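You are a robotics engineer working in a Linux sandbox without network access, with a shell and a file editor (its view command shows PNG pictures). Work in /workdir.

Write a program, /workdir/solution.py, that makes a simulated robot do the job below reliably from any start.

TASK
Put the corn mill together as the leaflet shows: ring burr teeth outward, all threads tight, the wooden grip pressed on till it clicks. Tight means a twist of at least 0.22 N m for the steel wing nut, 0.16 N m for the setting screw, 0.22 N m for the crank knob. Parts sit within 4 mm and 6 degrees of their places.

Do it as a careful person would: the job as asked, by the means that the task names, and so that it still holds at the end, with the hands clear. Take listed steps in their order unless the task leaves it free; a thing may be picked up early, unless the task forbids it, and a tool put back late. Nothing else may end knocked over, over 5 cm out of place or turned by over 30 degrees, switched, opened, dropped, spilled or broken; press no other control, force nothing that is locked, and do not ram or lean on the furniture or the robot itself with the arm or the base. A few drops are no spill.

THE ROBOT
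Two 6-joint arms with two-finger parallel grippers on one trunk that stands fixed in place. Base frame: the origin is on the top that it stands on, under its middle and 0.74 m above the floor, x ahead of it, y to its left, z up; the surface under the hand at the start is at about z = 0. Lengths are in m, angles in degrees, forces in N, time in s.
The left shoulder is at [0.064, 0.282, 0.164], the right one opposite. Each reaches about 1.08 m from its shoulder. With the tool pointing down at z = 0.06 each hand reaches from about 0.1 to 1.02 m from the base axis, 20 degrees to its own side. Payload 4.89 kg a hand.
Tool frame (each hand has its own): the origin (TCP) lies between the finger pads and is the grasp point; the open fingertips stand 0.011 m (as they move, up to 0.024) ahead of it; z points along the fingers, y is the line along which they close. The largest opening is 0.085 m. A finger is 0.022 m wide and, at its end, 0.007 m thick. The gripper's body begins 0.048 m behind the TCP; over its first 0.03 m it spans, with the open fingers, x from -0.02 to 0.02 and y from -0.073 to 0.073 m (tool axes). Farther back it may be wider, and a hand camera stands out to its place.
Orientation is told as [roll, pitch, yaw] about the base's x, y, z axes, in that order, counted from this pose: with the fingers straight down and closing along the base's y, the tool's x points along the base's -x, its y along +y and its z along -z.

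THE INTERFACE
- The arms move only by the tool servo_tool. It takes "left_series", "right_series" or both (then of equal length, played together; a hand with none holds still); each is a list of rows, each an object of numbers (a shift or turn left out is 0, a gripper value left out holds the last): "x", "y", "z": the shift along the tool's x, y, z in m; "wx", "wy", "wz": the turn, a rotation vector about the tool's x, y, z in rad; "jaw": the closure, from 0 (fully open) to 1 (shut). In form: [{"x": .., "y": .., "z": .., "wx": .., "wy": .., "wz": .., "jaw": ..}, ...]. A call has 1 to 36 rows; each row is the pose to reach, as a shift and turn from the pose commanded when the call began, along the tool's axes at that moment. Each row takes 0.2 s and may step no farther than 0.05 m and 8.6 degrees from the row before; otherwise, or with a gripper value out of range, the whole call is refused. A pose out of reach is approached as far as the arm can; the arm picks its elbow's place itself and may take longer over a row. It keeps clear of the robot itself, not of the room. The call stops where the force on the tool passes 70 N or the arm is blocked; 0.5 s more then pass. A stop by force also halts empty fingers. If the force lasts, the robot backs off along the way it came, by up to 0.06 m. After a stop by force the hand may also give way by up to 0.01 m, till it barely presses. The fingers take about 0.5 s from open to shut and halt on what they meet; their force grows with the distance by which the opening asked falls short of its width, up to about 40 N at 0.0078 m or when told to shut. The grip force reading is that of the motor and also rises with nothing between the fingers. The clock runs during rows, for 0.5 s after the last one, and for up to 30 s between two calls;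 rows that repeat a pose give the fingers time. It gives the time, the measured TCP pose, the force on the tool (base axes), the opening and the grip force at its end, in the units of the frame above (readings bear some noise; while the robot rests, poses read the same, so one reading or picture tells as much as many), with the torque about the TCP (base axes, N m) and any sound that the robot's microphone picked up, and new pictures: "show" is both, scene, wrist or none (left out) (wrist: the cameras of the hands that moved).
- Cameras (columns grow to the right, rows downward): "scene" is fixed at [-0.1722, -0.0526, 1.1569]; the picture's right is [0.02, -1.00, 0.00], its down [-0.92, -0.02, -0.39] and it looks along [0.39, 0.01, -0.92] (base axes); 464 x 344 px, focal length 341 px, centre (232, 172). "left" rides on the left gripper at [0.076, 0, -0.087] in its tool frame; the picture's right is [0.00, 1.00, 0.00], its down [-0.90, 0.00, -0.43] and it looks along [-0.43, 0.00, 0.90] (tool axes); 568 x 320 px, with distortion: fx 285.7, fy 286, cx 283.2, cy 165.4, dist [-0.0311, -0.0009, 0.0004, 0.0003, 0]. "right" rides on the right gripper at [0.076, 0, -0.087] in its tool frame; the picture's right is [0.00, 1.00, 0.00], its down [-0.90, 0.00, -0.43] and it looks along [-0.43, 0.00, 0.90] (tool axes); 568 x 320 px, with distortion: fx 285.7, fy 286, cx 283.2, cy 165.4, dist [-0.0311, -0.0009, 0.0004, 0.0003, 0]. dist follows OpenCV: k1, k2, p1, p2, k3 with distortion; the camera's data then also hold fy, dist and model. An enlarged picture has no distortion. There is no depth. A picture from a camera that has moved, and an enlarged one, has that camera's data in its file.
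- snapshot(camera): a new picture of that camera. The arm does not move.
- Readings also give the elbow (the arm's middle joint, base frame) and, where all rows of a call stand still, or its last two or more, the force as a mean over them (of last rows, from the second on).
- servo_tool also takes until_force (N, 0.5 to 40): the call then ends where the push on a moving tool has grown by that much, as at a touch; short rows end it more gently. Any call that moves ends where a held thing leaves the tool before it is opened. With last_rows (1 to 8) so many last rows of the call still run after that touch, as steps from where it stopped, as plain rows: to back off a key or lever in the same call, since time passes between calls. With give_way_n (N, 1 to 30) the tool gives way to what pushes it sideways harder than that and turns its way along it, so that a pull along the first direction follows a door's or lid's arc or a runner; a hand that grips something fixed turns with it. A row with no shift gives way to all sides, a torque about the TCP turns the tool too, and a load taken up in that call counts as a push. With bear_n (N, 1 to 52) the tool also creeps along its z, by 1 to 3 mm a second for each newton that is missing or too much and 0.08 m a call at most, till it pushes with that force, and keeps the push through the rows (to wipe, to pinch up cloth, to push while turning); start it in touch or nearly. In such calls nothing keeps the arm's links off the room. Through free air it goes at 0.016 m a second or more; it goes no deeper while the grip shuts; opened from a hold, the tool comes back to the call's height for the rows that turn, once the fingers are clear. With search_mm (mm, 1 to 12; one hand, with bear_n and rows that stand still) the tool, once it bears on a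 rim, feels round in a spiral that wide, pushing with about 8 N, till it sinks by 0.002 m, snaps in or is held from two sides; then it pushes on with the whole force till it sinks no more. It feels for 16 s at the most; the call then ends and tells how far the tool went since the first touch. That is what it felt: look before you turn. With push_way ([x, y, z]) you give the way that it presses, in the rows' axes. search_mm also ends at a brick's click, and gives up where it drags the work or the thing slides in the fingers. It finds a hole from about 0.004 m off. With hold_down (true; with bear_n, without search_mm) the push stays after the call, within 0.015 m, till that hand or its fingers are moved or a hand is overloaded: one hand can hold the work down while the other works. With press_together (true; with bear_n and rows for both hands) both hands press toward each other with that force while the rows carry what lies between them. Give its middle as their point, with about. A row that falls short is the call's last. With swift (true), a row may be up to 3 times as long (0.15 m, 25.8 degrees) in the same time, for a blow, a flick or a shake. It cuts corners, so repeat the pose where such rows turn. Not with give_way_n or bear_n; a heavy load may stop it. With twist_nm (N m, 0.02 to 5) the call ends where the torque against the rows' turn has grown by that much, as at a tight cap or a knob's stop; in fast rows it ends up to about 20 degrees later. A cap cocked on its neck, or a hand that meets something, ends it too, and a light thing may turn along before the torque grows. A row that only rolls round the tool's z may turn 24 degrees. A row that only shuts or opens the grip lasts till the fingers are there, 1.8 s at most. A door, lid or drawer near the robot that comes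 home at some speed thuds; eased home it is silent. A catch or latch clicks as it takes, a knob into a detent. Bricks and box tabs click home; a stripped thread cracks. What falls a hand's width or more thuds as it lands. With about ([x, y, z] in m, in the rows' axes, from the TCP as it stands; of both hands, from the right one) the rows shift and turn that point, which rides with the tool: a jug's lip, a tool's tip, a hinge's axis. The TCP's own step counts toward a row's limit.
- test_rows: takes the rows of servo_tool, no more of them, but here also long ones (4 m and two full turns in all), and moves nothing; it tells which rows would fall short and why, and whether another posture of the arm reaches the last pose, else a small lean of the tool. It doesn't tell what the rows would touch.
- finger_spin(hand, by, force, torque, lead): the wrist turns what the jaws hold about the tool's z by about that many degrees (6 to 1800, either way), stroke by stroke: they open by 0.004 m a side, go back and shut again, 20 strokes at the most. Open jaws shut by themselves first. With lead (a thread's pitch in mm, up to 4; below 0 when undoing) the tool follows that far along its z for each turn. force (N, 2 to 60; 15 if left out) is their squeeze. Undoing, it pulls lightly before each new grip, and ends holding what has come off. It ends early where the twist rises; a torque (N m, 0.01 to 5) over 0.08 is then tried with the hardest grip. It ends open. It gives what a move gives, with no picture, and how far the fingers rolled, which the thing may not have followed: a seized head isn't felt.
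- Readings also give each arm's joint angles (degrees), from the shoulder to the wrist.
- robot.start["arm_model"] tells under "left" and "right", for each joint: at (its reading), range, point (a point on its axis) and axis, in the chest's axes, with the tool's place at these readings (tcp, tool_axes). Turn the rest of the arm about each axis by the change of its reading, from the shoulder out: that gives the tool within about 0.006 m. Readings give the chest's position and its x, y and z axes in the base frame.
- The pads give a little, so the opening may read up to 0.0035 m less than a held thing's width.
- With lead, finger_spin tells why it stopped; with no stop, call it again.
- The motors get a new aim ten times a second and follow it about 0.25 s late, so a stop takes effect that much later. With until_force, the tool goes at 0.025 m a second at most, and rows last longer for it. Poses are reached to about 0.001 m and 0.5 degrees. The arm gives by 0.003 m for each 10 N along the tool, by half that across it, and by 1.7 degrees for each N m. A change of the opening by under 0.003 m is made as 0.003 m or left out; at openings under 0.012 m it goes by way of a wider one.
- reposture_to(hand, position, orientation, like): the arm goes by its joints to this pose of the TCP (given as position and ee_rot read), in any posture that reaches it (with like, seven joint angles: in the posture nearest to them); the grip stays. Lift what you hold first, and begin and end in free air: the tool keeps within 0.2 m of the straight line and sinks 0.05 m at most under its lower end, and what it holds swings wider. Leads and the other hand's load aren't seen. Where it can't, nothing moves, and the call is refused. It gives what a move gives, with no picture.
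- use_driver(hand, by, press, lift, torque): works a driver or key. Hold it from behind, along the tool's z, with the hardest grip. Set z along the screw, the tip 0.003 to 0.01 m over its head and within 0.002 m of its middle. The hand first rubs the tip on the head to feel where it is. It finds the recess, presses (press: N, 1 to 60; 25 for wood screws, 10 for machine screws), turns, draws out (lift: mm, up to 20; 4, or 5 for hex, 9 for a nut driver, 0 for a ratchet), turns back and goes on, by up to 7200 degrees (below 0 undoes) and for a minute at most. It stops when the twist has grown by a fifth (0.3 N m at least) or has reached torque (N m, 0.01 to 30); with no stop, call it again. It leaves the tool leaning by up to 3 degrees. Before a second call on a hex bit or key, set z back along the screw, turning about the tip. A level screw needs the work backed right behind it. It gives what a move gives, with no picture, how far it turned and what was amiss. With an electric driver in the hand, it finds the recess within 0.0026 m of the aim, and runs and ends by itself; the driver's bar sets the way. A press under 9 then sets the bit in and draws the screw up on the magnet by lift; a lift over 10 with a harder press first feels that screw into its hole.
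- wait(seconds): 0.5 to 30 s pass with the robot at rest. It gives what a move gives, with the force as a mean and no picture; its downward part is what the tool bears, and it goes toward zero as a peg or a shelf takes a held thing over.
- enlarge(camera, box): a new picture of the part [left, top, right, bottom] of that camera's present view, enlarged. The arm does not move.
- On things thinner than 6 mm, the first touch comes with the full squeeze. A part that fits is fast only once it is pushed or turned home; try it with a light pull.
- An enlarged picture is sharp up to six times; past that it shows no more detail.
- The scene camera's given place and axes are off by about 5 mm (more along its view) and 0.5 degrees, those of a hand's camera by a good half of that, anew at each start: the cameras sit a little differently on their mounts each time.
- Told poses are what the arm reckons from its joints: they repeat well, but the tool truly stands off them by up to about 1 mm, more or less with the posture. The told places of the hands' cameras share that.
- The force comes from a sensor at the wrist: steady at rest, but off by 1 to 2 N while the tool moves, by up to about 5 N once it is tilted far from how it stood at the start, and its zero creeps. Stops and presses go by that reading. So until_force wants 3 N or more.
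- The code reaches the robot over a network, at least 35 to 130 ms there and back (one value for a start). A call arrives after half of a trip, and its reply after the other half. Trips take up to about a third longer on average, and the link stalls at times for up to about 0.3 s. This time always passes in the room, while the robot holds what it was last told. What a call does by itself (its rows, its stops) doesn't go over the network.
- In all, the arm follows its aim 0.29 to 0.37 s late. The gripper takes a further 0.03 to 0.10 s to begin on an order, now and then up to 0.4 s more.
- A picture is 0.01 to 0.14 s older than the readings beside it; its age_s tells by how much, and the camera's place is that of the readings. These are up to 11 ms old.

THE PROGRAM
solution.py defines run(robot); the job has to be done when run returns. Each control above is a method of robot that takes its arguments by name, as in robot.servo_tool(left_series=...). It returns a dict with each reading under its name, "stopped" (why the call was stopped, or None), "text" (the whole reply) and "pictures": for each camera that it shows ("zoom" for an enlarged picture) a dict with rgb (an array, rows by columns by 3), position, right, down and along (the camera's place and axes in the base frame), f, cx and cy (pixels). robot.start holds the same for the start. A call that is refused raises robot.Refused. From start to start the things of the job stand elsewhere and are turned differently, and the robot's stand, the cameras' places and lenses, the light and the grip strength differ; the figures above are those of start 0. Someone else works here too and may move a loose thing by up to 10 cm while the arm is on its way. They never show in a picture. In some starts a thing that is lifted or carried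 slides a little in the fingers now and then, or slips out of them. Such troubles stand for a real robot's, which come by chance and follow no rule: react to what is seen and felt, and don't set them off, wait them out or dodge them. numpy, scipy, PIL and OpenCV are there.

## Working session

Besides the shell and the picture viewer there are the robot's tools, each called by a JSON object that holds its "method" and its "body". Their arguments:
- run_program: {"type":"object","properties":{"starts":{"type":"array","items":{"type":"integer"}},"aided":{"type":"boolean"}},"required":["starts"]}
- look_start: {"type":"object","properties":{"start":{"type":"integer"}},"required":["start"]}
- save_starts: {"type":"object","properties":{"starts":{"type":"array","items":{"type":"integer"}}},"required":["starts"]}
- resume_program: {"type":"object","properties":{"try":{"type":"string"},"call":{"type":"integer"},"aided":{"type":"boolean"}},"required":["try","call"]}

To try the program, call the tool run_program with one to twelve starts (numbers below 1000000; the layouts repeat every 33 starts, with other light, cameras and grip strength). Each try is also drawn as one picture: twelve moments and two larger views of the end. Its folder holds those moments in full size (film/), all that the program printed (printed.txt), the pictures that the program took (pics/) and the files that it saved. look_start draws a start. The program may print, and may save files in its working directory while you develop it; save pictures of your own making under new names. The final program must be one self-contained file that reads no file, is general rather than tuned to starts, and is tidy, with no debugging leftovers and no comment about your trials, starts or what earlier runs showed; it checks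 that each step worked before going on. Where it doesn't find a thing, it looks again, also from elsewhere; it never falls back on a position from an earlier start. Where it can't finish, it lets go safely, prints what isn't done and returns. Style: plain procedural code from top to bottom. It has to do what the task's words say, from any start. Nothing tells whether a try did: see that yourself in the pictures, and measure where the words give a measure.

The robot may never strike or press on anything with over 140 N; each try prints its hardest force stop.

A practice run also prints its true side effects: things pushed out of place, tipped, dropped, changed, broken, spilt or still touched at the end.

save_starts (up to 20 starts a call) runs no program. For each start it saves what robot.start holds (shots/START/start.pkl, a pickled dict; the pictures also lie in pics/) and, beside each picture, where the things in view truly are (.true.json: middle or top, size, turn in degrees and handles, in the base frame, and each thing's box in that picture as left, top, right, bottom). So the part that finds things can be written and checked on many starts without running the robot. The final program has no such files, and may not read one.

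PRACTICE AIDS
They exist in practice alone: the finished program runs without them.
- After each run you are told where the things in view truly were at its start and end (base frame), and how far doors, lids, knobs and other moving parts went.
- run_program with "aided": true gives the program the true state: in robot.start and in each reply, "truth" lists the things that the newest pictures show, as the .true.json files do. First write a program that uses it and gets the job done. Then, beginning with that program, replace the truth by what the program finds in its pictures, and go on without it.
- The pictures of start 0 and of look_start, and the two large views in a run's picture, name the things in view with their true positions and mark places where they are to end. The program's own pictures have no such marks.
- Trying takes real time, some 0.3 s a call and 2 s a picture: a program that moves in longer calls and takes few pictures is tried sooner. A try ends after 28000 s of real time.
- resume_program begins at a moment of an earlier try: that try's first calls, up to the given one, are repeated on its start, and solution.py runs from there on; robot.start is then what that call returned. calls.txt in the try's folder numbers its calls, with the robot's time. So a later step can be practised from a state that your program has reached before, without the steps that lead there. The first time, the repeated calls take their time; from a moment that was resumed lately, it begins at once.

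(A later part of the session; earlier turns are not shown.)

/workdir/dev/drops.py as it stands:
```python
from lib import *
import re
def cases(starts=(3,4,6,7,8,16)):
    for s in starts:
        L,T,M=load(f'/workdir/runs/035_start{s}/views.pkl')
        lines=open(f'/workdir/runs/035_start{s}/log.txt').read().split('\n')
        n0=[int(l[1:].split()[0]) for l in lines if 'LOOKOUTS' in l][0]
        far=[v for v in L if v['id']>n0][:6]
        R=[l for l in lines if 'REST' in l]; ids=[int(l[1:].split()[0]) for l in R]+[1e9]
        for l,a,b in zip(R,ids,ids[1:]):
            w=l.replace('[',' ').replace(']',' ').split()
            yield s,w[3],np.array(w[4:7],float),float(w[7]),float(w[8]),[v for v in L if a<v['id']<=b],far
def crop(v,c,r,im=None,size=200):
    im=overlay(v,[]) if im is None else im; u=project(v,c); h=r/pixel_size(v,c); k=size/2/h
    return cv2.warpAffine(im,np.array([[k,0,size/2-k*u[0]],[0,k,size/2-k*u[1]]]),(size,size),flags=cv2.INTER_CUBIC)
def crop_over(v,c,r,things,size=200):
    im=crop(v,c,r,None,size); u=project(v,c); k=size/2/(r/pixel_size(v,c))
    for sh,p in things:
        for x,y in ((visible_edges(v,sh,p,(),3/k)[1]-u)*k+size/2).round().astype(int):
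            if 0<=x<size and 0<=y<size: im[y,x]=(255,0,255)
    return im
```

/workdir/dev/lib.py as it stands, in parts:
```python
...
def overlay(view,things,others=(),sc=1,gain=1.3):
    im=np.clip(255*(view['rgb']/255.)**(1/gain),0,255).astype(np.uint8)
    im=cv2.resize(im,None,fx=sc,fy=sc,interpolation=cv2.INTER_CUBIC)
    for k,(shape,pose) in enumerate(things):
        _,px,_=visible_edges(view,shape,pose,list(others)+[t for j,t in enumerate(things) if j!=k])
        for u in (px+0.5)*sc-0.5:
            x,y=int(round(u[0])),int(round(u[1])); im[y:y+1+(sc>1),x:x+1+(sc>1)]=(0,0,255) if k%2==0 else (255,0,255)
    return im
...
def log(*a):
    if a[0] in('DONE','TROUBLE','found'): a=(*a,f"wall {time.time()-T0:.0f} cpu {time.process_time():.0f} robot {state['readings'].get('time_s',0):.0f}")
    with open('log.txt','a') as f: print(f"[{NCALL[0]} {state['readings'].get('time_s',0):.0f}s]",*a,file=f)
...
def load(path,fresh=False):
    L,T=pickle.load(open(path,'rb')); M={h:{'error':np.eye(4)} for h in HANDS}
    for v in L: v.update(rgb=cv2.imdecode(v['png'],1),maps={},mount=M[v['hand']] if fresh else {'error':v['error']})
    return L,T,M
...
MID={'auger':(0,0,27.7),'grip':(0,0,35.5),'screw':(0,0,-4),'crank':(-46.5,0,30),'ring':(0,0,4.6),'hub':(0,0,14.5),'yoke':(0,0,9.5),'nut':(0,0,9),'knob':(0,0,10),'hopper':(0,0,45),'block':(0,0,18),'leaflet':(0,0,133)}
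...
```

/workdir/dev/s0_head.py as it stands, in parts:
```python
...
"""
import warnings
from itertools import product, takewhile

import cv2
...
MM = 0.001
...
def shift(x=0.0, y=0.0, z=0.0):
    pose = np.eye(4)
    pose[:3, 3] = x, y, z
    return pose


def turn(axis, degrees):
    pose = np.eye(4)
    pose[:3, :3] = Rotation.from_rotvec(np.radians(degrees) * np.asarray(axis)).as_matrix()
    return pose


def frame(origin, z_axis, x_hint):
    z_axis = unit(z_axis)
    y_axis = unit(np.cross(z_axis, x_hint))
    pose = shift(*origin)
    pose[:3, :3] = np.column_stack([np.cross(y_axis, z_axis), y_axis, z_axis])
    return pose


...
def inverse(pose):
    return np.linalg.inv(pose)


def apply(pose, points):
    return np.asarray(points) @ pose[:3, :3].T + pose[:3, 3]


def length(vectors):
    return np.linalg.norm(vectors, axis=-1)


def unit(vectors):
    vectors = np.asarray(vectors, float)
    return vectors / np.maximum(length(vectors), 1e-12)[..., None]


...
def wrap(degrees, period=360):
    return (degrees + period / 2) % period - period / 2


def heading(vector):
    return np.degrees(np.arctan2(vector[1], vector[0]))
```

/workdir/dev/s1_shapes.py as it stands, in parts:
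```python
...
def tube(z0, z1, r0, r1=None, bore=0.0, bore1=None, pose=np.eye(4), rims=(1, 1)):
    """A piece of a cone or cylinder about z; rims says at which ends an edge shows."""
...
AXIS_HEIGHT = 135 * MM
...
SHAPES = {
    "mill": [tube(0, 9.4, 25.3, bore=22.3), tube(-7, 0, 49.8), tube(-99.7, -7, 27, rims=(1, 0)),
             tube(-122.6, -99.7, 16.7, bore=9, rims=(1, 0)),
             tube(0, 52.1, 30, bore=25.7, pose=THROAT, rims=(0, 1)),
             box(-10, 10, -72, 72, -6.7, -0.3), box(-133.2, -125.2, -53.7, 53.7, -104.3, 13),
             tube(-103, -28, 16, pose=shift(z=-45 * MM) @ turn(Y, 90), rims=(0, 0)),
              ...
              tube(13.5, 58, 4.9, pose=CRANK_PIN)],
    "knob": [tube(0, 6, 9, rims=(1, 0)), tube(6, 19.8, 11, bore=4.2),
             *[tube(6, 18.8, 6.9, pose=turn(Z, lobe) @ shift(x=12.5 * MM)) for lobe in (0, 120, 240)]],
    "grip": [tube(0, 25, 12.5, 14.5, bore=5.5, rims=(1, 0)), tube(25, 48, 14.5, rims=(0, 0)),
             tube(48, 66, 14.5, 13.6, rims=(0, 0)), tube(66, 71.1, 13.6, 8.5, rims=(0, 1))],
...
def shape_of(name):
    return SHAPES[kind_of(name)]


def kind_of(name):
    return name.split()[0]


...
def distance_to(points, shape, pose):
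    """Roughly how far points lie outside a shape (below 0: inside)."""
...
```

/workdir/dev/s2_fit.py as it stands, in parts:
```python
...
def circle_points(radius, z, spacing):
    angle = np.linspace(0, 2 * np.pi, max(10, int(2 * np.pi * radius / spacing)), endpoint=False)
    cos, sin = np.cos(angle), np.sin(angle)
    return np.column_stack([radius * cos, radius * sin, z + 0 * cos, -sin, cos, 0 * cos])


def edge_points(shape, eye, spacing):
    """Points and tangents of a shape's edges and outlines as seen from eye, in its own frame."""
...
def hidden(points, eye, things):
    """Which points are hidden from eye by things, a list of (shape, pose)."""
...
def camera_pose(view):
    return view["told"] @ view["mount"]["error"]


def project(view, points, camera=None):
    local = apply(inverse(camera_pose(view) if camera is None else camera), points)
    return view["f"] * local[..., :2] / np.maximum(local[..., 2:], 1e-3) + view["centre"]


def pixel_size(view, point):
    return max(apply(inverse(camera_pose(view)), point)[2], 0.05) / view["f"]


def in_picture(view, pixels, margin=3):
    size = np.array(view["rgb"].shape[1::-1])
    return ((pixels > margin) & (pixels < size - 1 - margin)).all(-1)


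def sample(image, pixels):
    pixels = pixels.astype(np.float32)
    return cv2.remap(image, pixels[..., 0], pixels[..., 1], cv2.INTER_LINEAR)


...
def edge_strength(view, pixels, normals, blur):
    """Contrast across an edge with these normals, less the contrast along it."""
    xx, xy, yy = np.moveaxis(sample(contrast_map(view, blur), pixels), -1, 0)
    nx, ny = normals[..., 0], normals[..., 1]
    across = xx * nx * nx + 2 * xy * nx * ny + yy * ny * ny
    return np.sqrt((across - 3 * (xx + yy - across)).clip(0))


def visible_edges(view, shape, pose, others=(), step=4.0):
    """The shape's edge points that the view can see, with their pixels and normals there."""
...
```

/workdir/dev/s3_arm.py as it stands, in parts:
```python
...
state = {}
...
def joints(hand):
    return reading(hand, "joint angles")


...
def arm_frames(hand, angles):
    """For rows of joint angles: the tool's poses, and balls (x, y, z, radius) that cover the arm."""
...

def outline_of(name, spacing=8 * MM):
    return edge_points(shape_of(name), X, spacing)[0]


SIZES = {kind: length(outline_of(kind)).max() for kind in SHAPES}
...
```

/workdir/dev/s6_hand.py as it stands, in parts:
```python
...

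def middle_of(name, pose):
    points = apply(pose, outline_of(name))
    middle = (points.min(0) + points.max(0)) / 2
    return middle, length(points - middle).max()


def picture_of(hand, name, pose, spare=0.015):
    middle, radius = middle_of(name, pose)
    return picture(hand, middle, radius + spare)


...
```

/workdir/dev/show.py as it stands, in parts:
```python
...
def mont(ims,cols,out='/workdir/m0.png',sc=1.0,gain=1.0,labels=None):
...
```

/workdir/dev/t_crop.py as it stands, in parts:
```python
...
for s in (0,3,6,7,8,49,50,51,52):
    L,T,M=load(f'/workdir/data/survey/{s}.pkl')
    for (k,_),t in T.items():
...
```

View /workdir/m0.png

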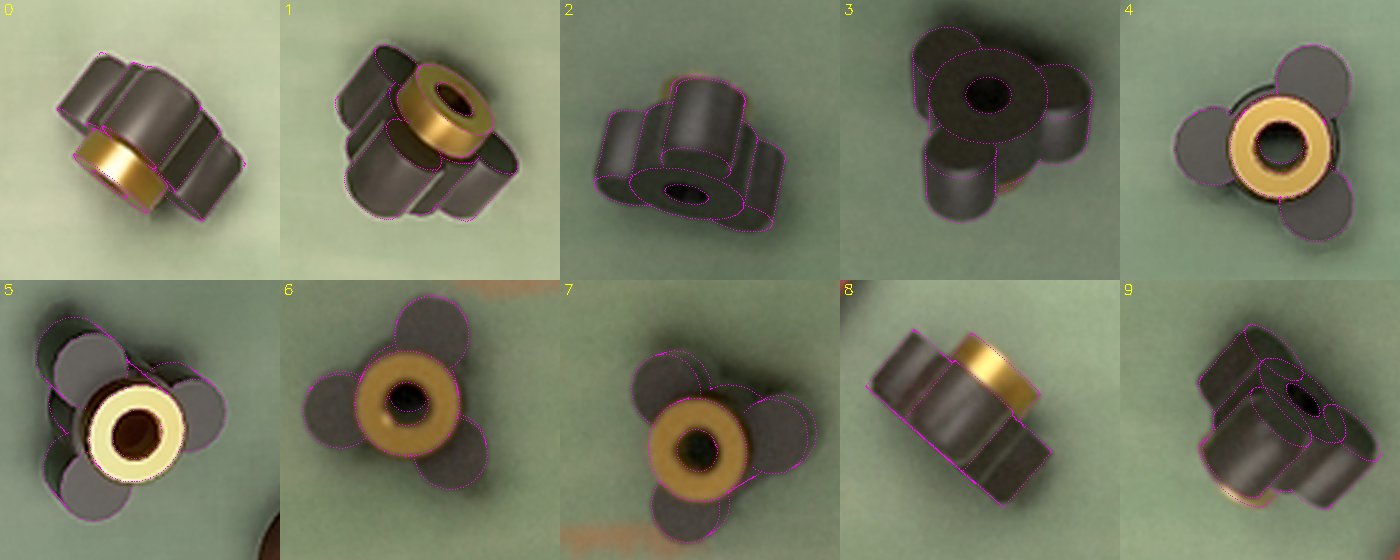

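```bash
cd /workdir/dev && mkdir -p ../data/v1 && cp s[0-9]_*.py ../data/v1/ && python - <<'E'
import re
s=open('s1_shapes.py').read()
a=s.index('    "knob": [tube(0, 6, 9'); b=s.index('    "grip": [')
s=s[:a]+'''    "knob": [tube(0, 6, 8.9, bore=4.1), tube(6.1, 19.7, 10.5, rims=(0, 1)),
             tube(7, 20.2, 9.8, rims=(0, 0)), tube(20.19, 20.2, 4.1, rims=(0, 1)),
             *[tube(6, 19.9, 6.7, pose=turn(Z, lobe) @ shift(x=12.6 * MM)) for lobe in (0, 120, 240)]],
'''+s[b:]
open('s1_shapes.py','w').write(s)
E
cat > s4_find.py <<'E'
# ---------------------------------------------------------------- finding things on the table

# mean and spread of log red/green, log blue/green and log green, less those of the table
COLOURS = {"steel": ((0.19, 0.16, -0.4), (0.085, 0.16, 2.0)), "table": ((0, 0, 0), (0.06, 0.12, 1.5)),
           "red": ((1.0, 0.08, -0.8), (0.35, 0.2, 1.5)), "wood": ((0.4, -0.17, 0), (0.1, 0.13, 0.8)),
           "brass": ((0.45, -0.7, -0.5), (0.2, 0.3, 1.3)), "paper": ((0.18, 0.13, 0.5), (0.08, 0.12, 0.4))}
COLOURS_OF = {"yoke": ["red"], "crank": ["red"], "block": ["wood"], "grip": ["wood"], "screw": ["brass"],
              "knob": ["steel", "brass"], "leaflet": ["paper", "steel"]}
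# the turn about its own z that leaves a thing looking the same (0: any)
PERIOD = {"ring": 0, "hub": 0, "hopper": 0, "grip": 0, "yoke": 180, "nut": 180, "screw": 180,
          "knob": 120, "block": 90, "auger": 90, "crank": 360, "mill": 360, "leaflet": 360}
# the ways up that a thing can rest, the usual one first: the tilt from its z, and the heading from its x
WAYS_UP = {"mill": [(90, 0)], "leaflet": [(0, 0)], "block": [(0, 0)], "ring": [(0, 0)], "auger": [(90, 9)],
           "hub": [(0, 0), (147, 0), (180, 0)], "yoke": [(0, 0), (104, 0), (180, 0)],
           "nut": [(0, 0), (94, 72), (94, 108), (119, 90), (180, 0)],
           "screw": [(90, 90), (90, 70), (90, 110), (106, 90), (0, 0)],
           "crank": [(0, 0), (90, 89), (90, -89), (156, 180)], "knob": [(0, 0), (56, 0), (90, 0), (180, 0)],
           "grip": [(90, 0)], "hopper": [(0, 0), (64, 0), (180, 0)]}
THINGS = ("mill", "leaflet", "hopper", "yoke", "crank", "block", "grip", "hub", "ring",
          "auger", "screw", "knob", "nut 1", "nut 2")
TABLE = np.array([(-0.1, -0.66), (0.82, 0.68)])


def resting(kind, tilt, toward):
    """The pose of a thing that rests on the table this way up."""
    pose = turn(Y, -tilt) @ turn(Z, -toward)
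    return shift(z=AXIS_HEIGHT if kind == "mill" else -apply(pose, outline_of(kind, 2 * MM))[:, 2].min()) @ pose


def middle_of(name, pose):
    points = apply(pose, outline_of(name))
    middle = (points.min(0) + points.max(0)) / 2
    return middle, length(points - middle).max()


def likeness(view, colour):
    """Per pixel, how well it matches a colour (0 to 1)."""
    if colour not in view["maps"]:
        smooth = cv2.GaussianBlur(view["rgb"].astype(np.float32), (0, 0), 1.0)
        red, green, blue = np.log(smooth + 8).transpose(2, 0, 1)
        tones = np.dstack([red - green, blue - green, green])
        table = tones[..., 0] < np.percentile(tones[..., 0], 10) + 0.06
        mean, spread = COLOURS[colour]
        off = (tones - np.median(tones[table], axis=0) - mean) / spread
        view["maps"][colour] = (1.4 * np.exp(-0.5 * (off ** 2).sum(2)) - 0.1).clip(0, 1).astype(np.float32)
    return view["maps"][colour]


def evidence(view, kind):
    """Per pixel, how much its colour speaks for this kind of thing (-0.5 to 0.5)."""
    colours = COLOURS_OF.get(kind, ["steel"])
    match = np.max([likeness(view, colour) for colour in colours], 0)
    return (match - likeness(view, "table")) / 2 if "steel" in colours else match - 0.5


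def placed(names):
    return [(shape_of(name), state["things"][name]) for name in names if name in state["things"]]


def others_than(name, pose=None):
    """The other things, or only those that may hide this one at pose."""
    return placed(each for each, at in state["things"].items() if each != name and (
        pose is None or length(at[:2, 3] - pose[:2, 3]) < SIZES[kind_of(each)] + SIZES[kind_of(name)] + 0.06))


def uncovered(view, things):
    """1 for the pixels that show neither the robot nor one of things."""
    mask = np.ones(view["rgb"].shape[:2], np.uint8)
    for shape, pose in [*view["fingers"], *things]:
        for solid in shape:
            points = apply(pose, edge_points([{**solid, "rims": (1, 1)}], X, 3 * MM)[0])
            pixels = project(view, points).clip(-9000, 9000).astype(np.int32)
            cv2.fillConvexPoly(mask, cv2.convexHull(pixels), 0)
    for ball in view["robot"]:
        if apply(inverse(camera_pose(view)), ball[:3])[2] > 0.1:
            cv2.circle(mask, project(view, ball[:3]).astype(int).tolist(),
                       int(ball[3] / pixel_size(view, ball[:3])), 0, -1)
    return cv2.erode(mask, np.ones((5, 5))).astype(np.float32)


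def spread_out(points, count):
    return points[np.random.default_rng(0).permutation(len(points))[:count]]


@lru_cache(maxsize=None)
def probe_points(kind, way_up):
    """Points in a thing that rests this way up, and points just beside it."""
    pose = resting(kind, *way_up)
    edges = apply(pose, outline_of(kind, 2 * MM))
    low, high = edges.min(0), edges.max(0)
    step, band = max(MM, (high - low).max() / 50), min(11 * MM, SIZES[kind] / 4)
    axes = [np.arange(a - band, b + band, step) for a, b in zip(low, high)]
    grid = np.stack(np.meshgrid(*axes, indexing="ij"), -1)
    away = distance_to(grid, SHAPES[kind], pose)
    top = (grid[..., 2] - 10 * (away >= 0) - 1000 * away.clip(0)).argmax(2)
    points = np.take_along_axis(grid, top[..., None, None], 2)[:, :, 0]
    nearest = away.min(2)
    return (spread_out(points[nearest < 0], 80),
            spread_out(points[(nearest > band / 4) & (nearest < band)], 80))


def guesses(name, views, ways_up, area, cell):
    """The poses within an area (two corners) at which a thing would match the views in colour."""
    kind = kind_of(name)
    low, size, pad = area[0], ((area[1] - area[0]) / cell).astype(int), int(1.3 * SIZES[kind] / cell) + 2
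    colour = set(COLOURS_OF.get(kind, ["steel"]))
    alike = [each for each in state["things"]
             if each != name and (each in THINGS[:3] or colour & set(COLOURS_OF.get(each, ["steel"])))]
    masks = [uncovered(view, placed(alike)) for view in views]
    sources = [np.dstack([mask * evidence(view, kind), mask]) for view, mask in zip(views, masks)]

    @lru_cache(maxsize=None)
    def layer(level):
        total = np.zeros((*(size[::-1] + 2 * pad), 2), np.float32)
        plane = np.array([[cell, 0, low[0] - pad * cell], [0, cell, low[1] - pad * cell],
                          [0, 0, 4 * cell * level], [0, 0, 1]])
        for view, source in zip(views, sources):
            lens = np.vstack([np.column_stack([view["f"] * np.eye(2), view["centre"]]), Z])
            total += cv2.warpPerspective(source, lens @ inverse(camera_pose(view))[:3] @ plane,
                                         total.shape[1::-1], flags=cv2.WARP_INVERSE_MAP | cv2.INTER_LINEAR)
        return total[..., 0] / np.maximum(total[..., 1], 1)

    def mean_at(points):
        cells = np.round(points / cell / (1, 1, 4)).astype(int) + (pad, pad, 0)
        return sum(layer(level)[y:y + size[1], x:x + size[0]] for x, y, level in cells) / len(points)

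    found = []
    for way_up in ways_up:
        inside, beside = probe_points(kind, way_up)
        period = 360 if way_up[0] % 180 else max(PERIOD[kind], 1)
        yaws = np.arange(0, period, np.clip(0.6 / SIZES[kind], 6, 15))
        scores = np.array([mean_at(apply(turn(Z, yaw), inside)) - mean_at(apply(turn(Z, yaw), beside))
                           for yaw in yaws])
        for _ in range(6):
            index, y, x = np.unravel_index(scores.argmax(), scores.shape)
            found.append((scores[index, y, x], shift(low[0] + x * cell, low[1] + y * cell)
                          @ turn(Z, yaws[index]) @ resting(kind, *way_up)))
            near = np.abs(wrap(yaws - yaws[index], period)) < period / 8
            scores[near, max(y - 8, 0):y + 9, max(x - 8, 0):x + 9] = -1
    found.sort(key=lambda guess: -guess[0])
    return [guess for guess in found[:14] if guess[0] > found[0][0] - 0.2]


def play_on_table(pose, slide, yaw, lift=1.0, tilt=1.0):
    upward = pose[2, :3] ** 2
    return np.r_[slide * (1 - upward) + lift * upward, yaw * upward + tilt * (1 - upward)]


def best_view(name, views, pose):
    def worth(view):
        seen = len(visible_edges(view, shape_of(name), pose, others_than(name, pose))[0])
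        return seen * unit(camera_pose(view)[:3, 3] - pose[:3, 3])[2] ** 2
    return max(views, key=worth)


def search(name, views, ways_up):
    """The matches for a thing in views from afar, best first: how sure each is (0 to 1) and its pose."""
    found = []
    for score, pose in guesses(name, views, ways_up, TABLE, 2.5 * MM):
        pose, share = fit([best_view(name, views, pose)], shape_of(name), pose,
                          play_on_table(pose, 6, 12), others_than(name, pose), 5.0)
        found.append((score * share, pose))
    return sorted(found, key=lambda match: -match[0])


def overlap(name, views, pose):
    """How well (0 to 1) a thing at pose covers the patch of its colour in the views."""
    middle, radius = middle_of(name, pose)
    steps = np.linspace(-1.15, 1.15, 44) * radius
    both = either = 0.0
    for view in views:
        eye = camera_pose(view)[:3, 3]
        behind = apply(frame(middle, middle - eye, X + 0.1 * Z), [(x, y, 0) for x in steps for y in steps])
        behind = eye + 1.6 * (behind - eye)
        pixels = project(view, behind)
        free = in_picture(view, pixels) & ~hidden(behind, eye, [*view["fingers"], *others_than(name, pose)])
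        covered = hidden(behind, eye, [(shape_of(name), pose)])[free]
        coloured = (0.5 + 2 * sample(evidence(view, kind_of(name)), pixels[None])[0, free]).clip(0, 1)
        both += np.minimum(covered, coloured).sum()
        either += np.maximum(covered, coloured).sum()
    return both / max(either, 30)


def make_out(name, views, place):
    """How a thing near place lies, whichever way up, from close views: how sure that is and its pose."""
    kind, found = kind_of(name), []
    area = place[:2] + np.array([[-1], [1]]) * (SIZES[kind] + 0.02)
    for _, pose in guesses(name, views, WAYS_UP[kind], area, np.clip(SIZES[kind] / 25, MM, 2.5 * MM)):
        near = others_than(name, pose)
        for reach, tilt in ((4.0, 3), (8.0 if SIZES[kind] > 0.04 else 3.0, 15), (3.0, 15)):
            play = play_on_table(pose, 5, 12, 0.4 * tilt, tilt)
            pose, share = fit(views, shape_of(name), pose, play, near, reach)
            lowest = apply(pose, outline_of(name))[:, 2].min()
            found.append((share * overlap(name, views, pose) - 0.001 * tilt + 20 * min(lowest + 2 * MM, 0), pose))
    return sorted(found, key=lambda match: -match[0])


E
python - <<'E'
s=open('/workdir/dev/s0_head.py').read()
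s=s.replace("import warnings\n","import warnings\nfrom functools import lru_cache\n"); open('/workdir/dev/s0_head.py','w').write(s)
s=open('/workdir/dev/s3_arm.py').read()
s=s.replace('''def outline_of(name, spacing=8 * MM):
    return edge_points(shape_of(name), X, spacing)[0]
''','''@lru_cache(maxsize=None)
def outline_of(name, spacing=8 * MM):
    return edge_points([{**solid, "rims": (1, 1)} for solid in shape_of(name)], X, spacing)[0]
''')
open('/workdir/dev/s3_arm.py','w').write(s)
s=open('/workdir/dev/s6_hand.py').read()
a=s.index('def middle_of'); b=s.index('def picture_of'); s=s[:a]+s[b:]
open('/workdir/dev/s6_hand.py','w').write(s)
E
cat > t_drop.py <<'E'
from drops import *
import sys,time
warnings.filterwarnings('ignore')
ims=[];lab=[]
for S in map(int,sys.argv[1].split(',')):
    C=list(cases((S,))); far=C[0][-1]
    state['things']={n:far[0]['things'][n] for n in ('mill','leaflet','block') if n in far[0]['things']}
    C.sort(key=lambda c:[kind_of(t) for t in THINGS].index(c[1])); nn=0
    for s,k,c,yaw,tilt,close,far in C:
        if not close: continue
        n=k
        if k=='nut': nn+=1; n=f'nut {nn}'
        t0=time.time(); F=search(n,far,WAYS_UP[k]) if 'f' in sys.argv[2] else []; t1=time.time()
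        d=[(round(sc,2),round(length(middle_of(n,p)[0][:2]-c[:2])*1e3)) for sc,p in F]
        good=next((x for x in d if x[1]<30),None); bad=next((x for x in d if x[1]>=30),None)
        R=make_out(n,close,c+[.005,-.005,0]); sc,p=R[0]
        alt=next(((round(a,2),round(np.degrees(np.arccos(q[2,2])))) for a,q in R if q[:3,2]@p[:3,2]<0.95),None)
        print(s,k,'far',good,bad,'| close %.2f'%sc,'tilt %.0f/%.0f'%(np.degrees(np.arccos(p[2,2])),tilt),np.round((apply(p,np.array(MID[k])*MM)-c)*1e3),'alt',alt,'t %.1f %.1f'%(t1-t0,time.time()-t1))
        state['things'][n]=p
        ims.append(crop_over(close[-1],c,middle_of(n,p)[1]*1.2,[(shape_of(n),p)],170)); lab.append(f'{s} {sc:.2f}')
        for v in close: v['maps']={}
mont(ims,9,labels=lab,out=f'/workdir/m{sys.argv[3]}.png')
E
(python t_drop.py 3,4,6 f 0 > /tmp/a.txt 2>&1 & python t_drop.py 7,8,16 f 1 > /tmp/b.txt 2>&1; wait); cat /tmp/a.txt /tmp/b.txt | sed 's/np.float[0-9]*//g'
```

```text
3 hopper far ((0.57), 21) ((0.16), 382) | close 0.56 tilt 64/64 [ 0.  0. -1.] alt ((-0.04), 67) t 1.5 0.8
3 yoke far ((0.58), 1) ((0.31), 559) | close 0.63 tilt 3/0 [-0.  0.  1.] alt ((0.49), 174) t 1.4 0.8
3 crank far ((0.77), 1) None | close 0.76 tilt 2/0 [ 0. -0. -1.] alt None t 2.0 0.8
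3 grip far ((0.76), 1) None | close 0.79 tilt 89/90 [-1. -0.  0.] alt ((0.68), 84) t 0.6 0.3
3 hub far ((0.89), 1) None | close 0.78 tilt 0/0 [-0.  1.  1.] alt ((0.53), 178) t 0.5 1.2
3 ring far ((0.81), 1) None | close 0.80 tilt 0/0 [-0.  0.  0.] alt None t 0.1 0.3
3 auger far ((0.29), 5) ((0.18), 51) | close 0.48 tilt 90/90 [-1.  0.  1.] alt ((0.3), 89) t 0.9 2.0
3 screw far ((0.46), 4) None | close 0.65 tilt 92/90 [0. 0. 1.] alt ((0.18), 97) t 1.5 2.6
3 knob far ((0.47), 3) None | close 0.62 tilt 89/90 [-0.  0. -3.] alt ((0.42), 90) t 1.2 3.0
3 nut far ((0.45), 2) None | close 0.61 tilt 94/95 [-0.  1.  0.] alt ((0.42), 117) t 1.1 0.4
4 hopper far ((0.66), 18) ((0.14), 696) | close 0.56 tilt 65/64 [ 0.  1. -1.] alt ((0.09), 65) t 1.2 1.8
4 yoke far ((0.78), 1) None | close 0.80 tilt 1/0 [ 0. -0. -0.] alt ((0.7), 171) t 1.0 1.0
4 crank far ((0.48), 2) None | close 0.43 tilt 1/0 [ 1.  0. -1.] alt ((0.14), 155) t 2.2 1.9
4 grip far ((0.63), 0) None | close 0.78 tilt 88/88 [1. 1. 0.] alt ((0.63), 93) t 0.5 0.5
4 hub far ((0.86), 1) None | close 0.85 tilt 179/180 [-0.  1. -1.] alt ((0.38), 157) t 0.5 0.8
4 ring far ((0.68), 2) None | close 0.80 tilt 10/10 [ 0.  0. -1.] alt None t 0.1 0.3
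4 auger far ((0.47), 2) ((0.3), 44) | close 0.46 tilt 90/90 [-0.  0. -0.] alt ((0.12), 92) t 0.8 1.0
4 screw far ((0.33), 7) ((0.19), 720) | close 0.42 tilt 89/90 [ 1.  0. -0.] alt ((0.15), 115) t 1.4 2.5
4 knob far ((0.58), 6) ((0.24), 451) | close 0.74 tilt 175/180 [ 3. -1.  1.] alt ((0.68), 3) t 1.0 0.9
4 nut far ((0.51), 1) ((0.46), 62) | close 0.58 tilt 93/95 [1. 1. 1.] alt ((0.46), 113) t 1.0 0.8
4 nut far ((0.46), 1) None | close 0.60 tilt 91/95 [-0.  1.  0.] alt ((0.51), 110) t 0.9 1.3
6 hopper far ((0.71), 21) None | close 0.66 tilt 64/64 [ 0.  0. -0.] alt ((0.11), 66) t 1.1 0.7
6 yoke far ((0.35), 3) ((0.27), 31) | close 0.29 tilt 1/0 [-0.  0. -0.] alt ((0.21), 175) t 1.3 3.2
6 crank far ((0.82), 1) None | close 0.76 tilt 0/0 [-0. -1.  1.] alt None t 2.1 0.8
6 grip far ((0.83), 1) None | close 0.87 tilt 90/90 [ 1.  0. -0.] alt ((0.65), 83) t 0.6 0.4
6 hub far ((0.61), 1) ((0.48), 298) | close 0.83 tilt 13/13 [ 0. -1. -2.] alt ((0.68), 166) t 0.6 1.6
6 ring far ((0.87), 1) None | close 0.83 tilt 0/0 [ 0. -0.  0.] alt None t 0.1 0.3
6 auger far ((0.47), 2) ((0.3), 46) | close 0.41 tilt 90/90 [ 0. -0.  1.] alt ((0.22), 89) t 0.9 2.2
6 screw far ((0.57), 3) None | close 0.74 tilt 89/90 [ 0. -1. -1.] alt ((0.23), 86) t 1.3 0.7
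6 knob far ((0.5), 4) ((0.24), 56) | close 0.59 tilt 57/56 [ 1. -1. -3.] alt ((0.34), 2) t 1.1 3.3
6 nut far ((0.48), 1) ((0.52), 224) | close 0.49 tilt 2/0 [ 0. -1. -0.] alt ((0.39), 177) t 1.3 0.8
6 nut far ((0.52), 5) None | close 0.59 tilt 100/95 [-0. -0.  1.] alt None t 1.1 0.8
7 hopper far ((0.59), 21) ((0.09), 525) | close 0.67 tilt 64/64 [-0.  1. -0.] alt ((0.11), 64) t 1.4 0.7
7 yoke far ((0.88), 1) None | close 0.87 tilt 1/0 [ 1.  1. -1.] alt ((0.73), 176) t 1.0 0.8
7 crank far ((0.61), 1) None | close 0.59 tilt 1/0 [ 0. -0.  1.] alt ((0.18), 163) t 2.1 1.1
7 grip far ((0.78), 1) None | close 0.90 tilt 91/90 [ 0.  0. -1.] alt ((0.65), 88) t 0.6 0.4
7 hub far None ((0.44), 432) | close 0.20 tilt 148/147 [-24.   4.  -8.] alt ((0.19), 177) t 0.6 1.8
7 ring far ((0.86), 1) None | close 0.83 tilt 0/0 [ 0.  0. -0.] alt None t 0.1 0.3
7 auger far ((0.4), 3) ((0.24), 46) | close 0.41 tilt 90/90 [-0. -1. -0.] alt ((0.28), 90) t 0.9 1.9
7 screw far ((0.39), 5) None | close 0.67 tilt 90/90 [-0.  0.  1.] alt ((0.33), 89) t 1.7 1.7
7 knob far ((0.63), 1) None | close 0.66 tilt 179/180 [ 1.  4. -0.] alt ((0.58), 1) t 1.1 2.0
7 nut far ((0.37), 2) ((0.42), 347) | close 0.52 tilt 118/119 [ 0.  1. -1.] alt ((0.31), 93) t 1.3 0.9
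7 nut far ((0.42), 1) ((0.21), 119) | close 0.44 tilt 1/0 [-0.  1.  0.] alt ((0.32), 175) t 1.3 2.3
8 hopper far None ((0.16), 356) | close 0.63 tilt 64/64 [-0.  0. -1.] alt ((0.13), 60) t 1.3 2.0
8 yoke far ((0.81), 1) None | close 0.82 tilt 1/0 [-1.  1. -0.] alt ((0.71), 176) t 0.9 1.0
8 crank far ((0.71), 3) None | close 0.69 tilt 0/0 [-1. -1.  1.] alt None t 1.9 0.6
8 grip far ((0.79), 3) None | close 0.76 tilt 90/90 [-1.  0. -1.] alt ((0.6), 91) t 0.6 0.4
8 hub far ((0.96), 1) None | close 0.93 tilt 0/0 [-0. -0. -1.] alt ((0.57), 179) t 0.5 1.1
8 ring far ((0.92), 1) None | close 0.86 tilt 0/0 [-0.  0. -0.] alt None t 0.1 0.3
8 auger far ((0.35), 0) ((0.19), 30) | close 0.56 tilt 90/90 [-1.  0. -0.] alt ((0.34), 90) t 0.9 1.9
8 screw far ((0.34), 5) ((0.14), 409) | close 0.41 tilt 90/90 [ 0.  0. -0.] alt ((0.11), 108) t 1.6 3.4
8 knob far ((0.51), 8) ((0.29), 327) | close 0.56 tilt 178/180 [-4. -2. -0.] alt ((0.5), 2) t 1.1 2.1
8 nut far ((0.51), 1) ((0.45), 56) | close 0.58 tilt 95/95 [-0. -0. -1.] alt ((0.38), 115) t 1.3 1.1
8 nut far ((0.45), 1) ((0.21), 167) | close 0.47 tilt 1/0 [0. 1. 0.] alt ((0.36), 167) t 1.3 1.6
16 hopper far ((0.69), 20) None | close 0.70 tilt 64/64 [-0. -0. -1.] alt ((0.11), 66) t 1.2 0.7
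16 yoke far ((0.86), 1) None | close 0.73 tilt 179/21 [-1. -2. -9.] alt ((0.66), 0) t 1.0 0.6
16 crank far ((0.73), 1) None | close 0.66 tilt 1/0 [-1.  0. -0.] alt ((0.34), 157) t 2.1 0.6
16 grip far ((0.8), 2) None | close 0.83 tilt 87/88 [-0. -0.  0.] alt ((0.69), 93) t 0.6 0.4
16 hub far ((0.65), 2) ((0.37), 178) | close 0.78 tilt 10/10 [-0. -0.  0.] alt ((0.56), 158) t 0.7 2.1
16 auger far ((0.43), 2) ((0.26), 46) | close 0.36 tilt 90/90 [ 1. -0.  1.] alt ((0.2), 90) t 0.9 2.1
16 screw far ((0.48), 3) None | close 0.58 tilt 90/90 [-0.  0.  1.] alt ((0.16), 112) t 1.6 2.7
16 knob far ((0.51), 4) ((0.34), 284) | close 0.55 tilt 91/90 [-3. -2.  1.] alt ((0.39), 89) t 1.1 2.0
16 nut far ((0.33), 2) ((0.23), 455) | close 0.39 tilt 1/0 [-1. -1.  1.] alt ((0.29), 178) t 1.2 1.6
16 nut far ((0.17), 3) ((0.23), 191) | close 0.22 tilt 175/89 [-1. -2. -5.] alt ((0.19), 110) t 1.2 3.4
```

View /workdir/m1.png

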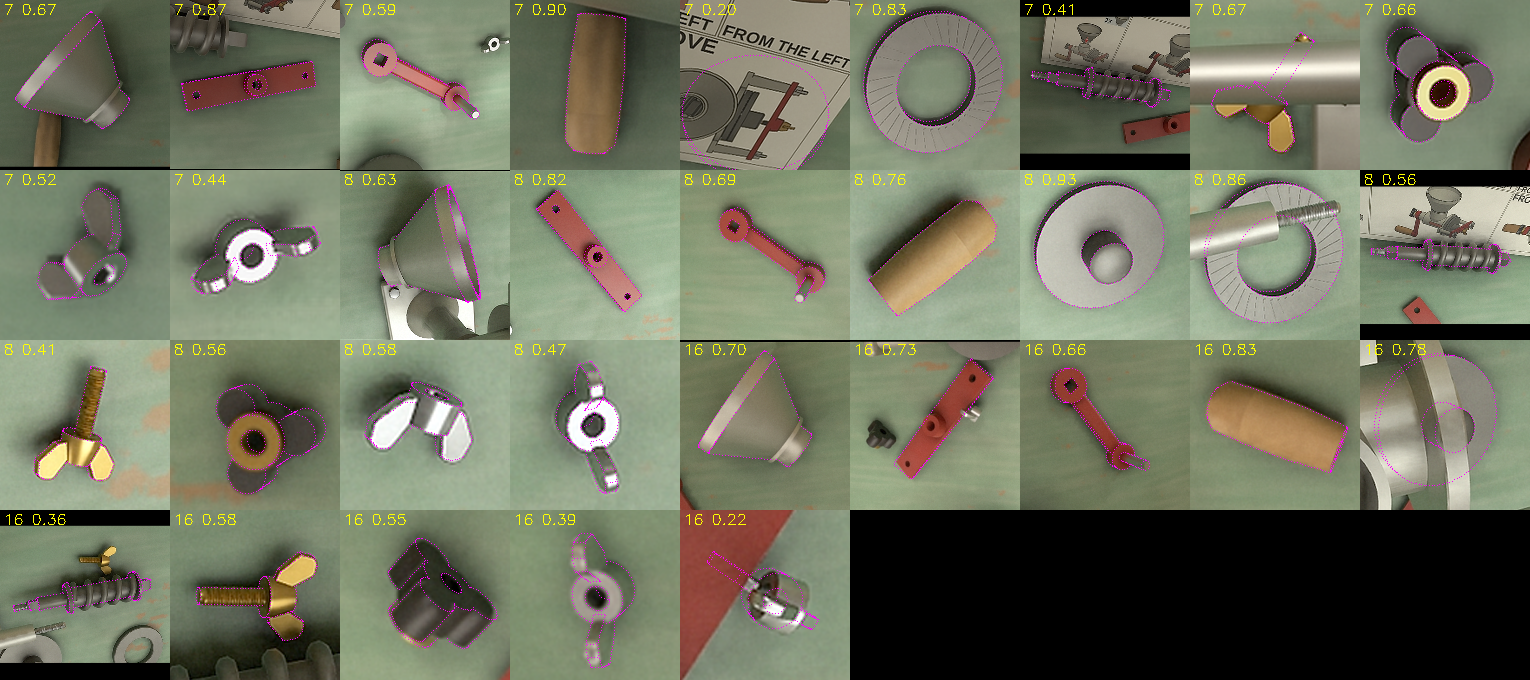

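```bash
cd /workdir/dev && cat > t.py <<'E'
from drops import *
warnings.filterwarnings('ignore')
def teeth(view,pose,others):
    pts=np.vstack([circle_points(r*MM,9*MM,0.5*MM) for r in (32,35,38,41)])
    W=apply(pose,pts[:,:3]); px=project(view,W); al=unit(project(view,apply(pose,pts[:,:3]+1e-4*pts[:,3:]))-px)
    keep=in_picture(view,px)&~hidden(W,camera_pose(view)[:3,3],view['fingers']+others)
    a=edge_strength(view,px[keep][None],al[keep][None],0.9).mean(); b=edge_strength(view,px[keep][None],(al[:,::-1]*[1,-1])[keep][None],0.9).mean()
    return round(float(a/b),1),round(float(a*1e3),1)
for f in sorted(glob.glob('/workdir/runs/03[0-5]*/views.pkl')):
    L,T,M=load(f); out=[]
    for v in L:
        if 'ring' in v['things'] and v['things']['ring'][2,3]<0.02:
            p=v['things']['ring']
            if length(project(v,p[:3,3])-[284,160])<80 and length(camera_pose(v)[:3,3]-p[:3,3])<0.25:
                p,sh=fit([v],SHAPES['ring'],p,[3,3,.2,.3,.3,0]); out.append((round(sh,2),teeth(v,p,[])))
    print(f.split('/')[-2],out[:2])
for s,k,c,yaw,tilt,close,far in cases():
    if k=='ring':
        state['things']={'mill':far[0]['things']['mill']}; p=make_out('ring',close,c)[0][1]
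        print(s,[teeth(v,p,placed(['mill'])) for v in close])
    if k=='hub' and tilt<1:
        state['things']={'mill':far[0]['things']['mill']}; p=make_out('hub',close,c)[0][1]
        print(s,'hub',[teeth(v,p@shift(z=-1.7*MM),placed(['mill'])+[(SHAPES['hub'],p)]) for v in close])
ims=[]
for s in (1,4,7,8,51,52):
    L,T,M=load(f'/workdir/data/survey/{s}.pkl'); ims+= [v['rgb'] for v in L if v['hand']=='right'][1:3]+[[v['rgb'] for v in L if v['hand']=='left'][2]]
mont(ims,6,sc=0.45)
E
python t.py; ls /workdir/shots | tr '\n' ' '
```

```text
030_start1 [(0.92, (9.4, 4.4))]
031_start1 [(0.92, (10.8, 4.7))]
033_start1 [(0.92, (10.0, 4.5))]
034_start1 [(0.91, (9.1, 4.8))]
034_start14 [(0.87, (16.4, 11.9))]
034_start15 [(0.91, (20.2, 10.9)), (0.84, (0.6, 1.5))]
035_start10 [(0.94, (8.4, 9.0))]
035_start12 [(0.94, (13.3, 8.4))]
035_start16 [(0.95, (12.8, 14.2))]
035_start2 [(0.89, (17.4, 13.0))]
035_start3 [(0.95, (11.0, 10.3))]
035_start4 [(0.86, (49.5, 17.7))]
035_start6 [(0.92, (8.1, 6.2))]
035_start7 [(0.88, (11.8, 7.8))]
035_start8 [(0.94, (3.9, 5.1))]
035_start9 [(0.92, (9.8, 4.8))]
3 [(1.2, 1.6), (15.6, 9.5)]
3 hub [(1.1, 1.6), (0.9, 1.9)]
4 [(5.3, 3.2), (16.1, 6.0)]
6 [(1.7, 1.9), (20.6, 9.9)]
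7 [(3.7, 2.4), (42.8, 12.2)]
8 [(2.9, 2.6), (4.7, 14.6)]
8 hub [(1.1, 1.3), (1.0, 1.0)]
0 1 10 11 12 13 14 15 16 17 18 19 2 3 33 34 35 36 37 38 39 4 40 41 42 43 44 45 46 47 48 49 5 50 51 52 6 7 8 9 
```

View /workdir/m0.png

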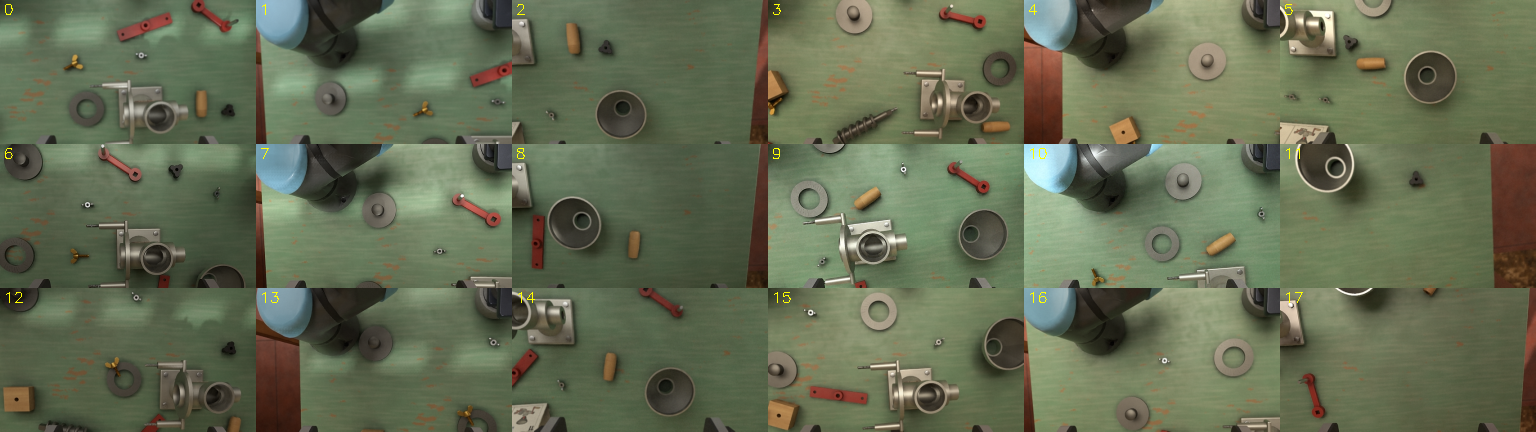

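```bash
cd /workdir/dev && cat > t.py <<'E'
from drops import *
import json
warnings.filterwarnings('ignore')
L,T,M=load('/workdir/runs/034_start15/views.pkl'); ims=[]
for v in L:
    if 'ring' in v['things'] and v['things']['ring'][2,3]<0.02:
        p=v['things']['ring']
        if length(project(v,p[:3,3])-[284,160])<80 and length(camera_pose(v)[:3,3]-p[:3,3])<0.25: ims.append(crop(v,p[:3,3],0.055,size=344))
for s in (1,4,7,8,18,19,0,2):
    st=pickle.load(open(f'/workdir/shots/{s}/start.pkl','rb')); state['readings']=st; shot=st['pictures']['scene']; state['things']={}
    v={"rgb": shot["rgb"], "told": frame(shot["position"], shot["along"], shot["right"]),"f": shot["f"], "centre": np.array([shot["cx"], shot["cy"]]) - 0.5,"mount": {'error':np.eye(4)}, "maps": {},
            "robot": np.vstack([arm_frames(each, joints(each))[1][0] for each in HANDS]),"fingers": []}
    F=search('leaflet',[v],[(0,0)])
    t=[x for x in json.load(open(glob.glob(f'/workdir/shots/{s}/pics/*scene.true.json')[0])) if x['name']=='leaflet']
    print(s,[(round(a,2),p[:2,3].round(3),round(heading(p[:3,0]))) for a,p in F[:2]],[(x['centre'],x['yaw']) for x in t])
    ims.append(overlay(v,[(SHAPES['leaflet'],F[0][1])]))
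mont(ims,4,sc=0.8)
E
python t.py | sed 's/np.float[0-9]*//g'
```

```text
Traceback (most recent call last):
  File "/workdir/dev/t.py", line 14, in <module>
    t=[x for x in json.load(open(glob.glob(f'/workdir/shots/{s}/pics/*scene.true.json')[0])) if x['name']=='leaflet']
                                                                                                ~^^^^^^^^
TypeError: string indices must be integers, not 'str'
```

View /workdir/m0.png

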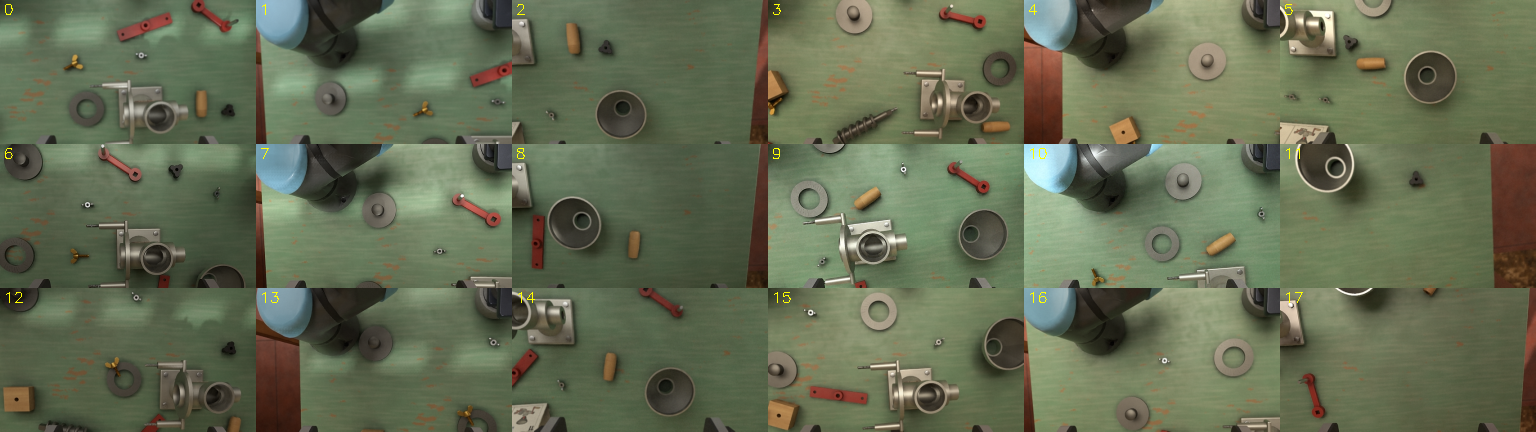

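```bash
cd /workdir/dev && head -c 200 ../shots/1/pics/*scene.true.json; sed -i "s/\[0\])) if x\['name'\]/[0]))['things'] if x['name']/" t.py && python t.py | sed 's/np.float[0-9]*//g'
```

```text
{"time_s": 0.0, "things": [{"name": "ring burr", "centre": [0.367, -0.13, 0.005], "size": [0.092, 0.092, 0.009], "yaw": 148.0, "tilt": 0, "foot_top_z": [0.0, 0.009], "box": [199, 164, 224, 189]}, {"na1 [((0.35), array([ 0.692, -0.171]), 4), ((0.26), array([ 0.67 , -0.156]), 2)] [([0.681, -0.186, 0.133], -87.0)]
4 [((0.27), array([ 0.642, -0.086]), 170), ((0.26), array([ 0.675, -0.098]), 175)] [([0.667, -0.094, 0.133], -95.0)]
7 [((0.36), array([ 0.65 , -0.313]), -1), ((0.29), array([ 0.651, -0.313]), 179)] [([0.668, -0.317, 0.133], -91.0)]
8 [((0.39), array([ 0.712, -0.334]), 1), ((0.34), array([ 0.712, -0.344]), -1)] [([0.705, -0.345, 0.133], -91.0)]
18 [((0.36), array([ 0.677, -0.111]), 4), ((0.21), array([ 0.645, -0.11 ]), -6)] [([0.675, -0.108, 0.133], -86.0)]
19 [((0.42), array([ 0.666, -0.267]), 7), ((0.35), array([ 0.645, -0.265]), 8)] [([0.667, -0.268, 0.133], -83.0)]
0 [((0.32), array([ 0.658, -0.142]), 5), ((0.18), array([ 0.614, -0.142]), 15)] [([0.689, -0.144, 0.133], -86.0)]
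2 [((0.32), array([ 0.664, -0.279]), 5), ((0.22), array([ 0.646, -0.278]), 9)] []
```

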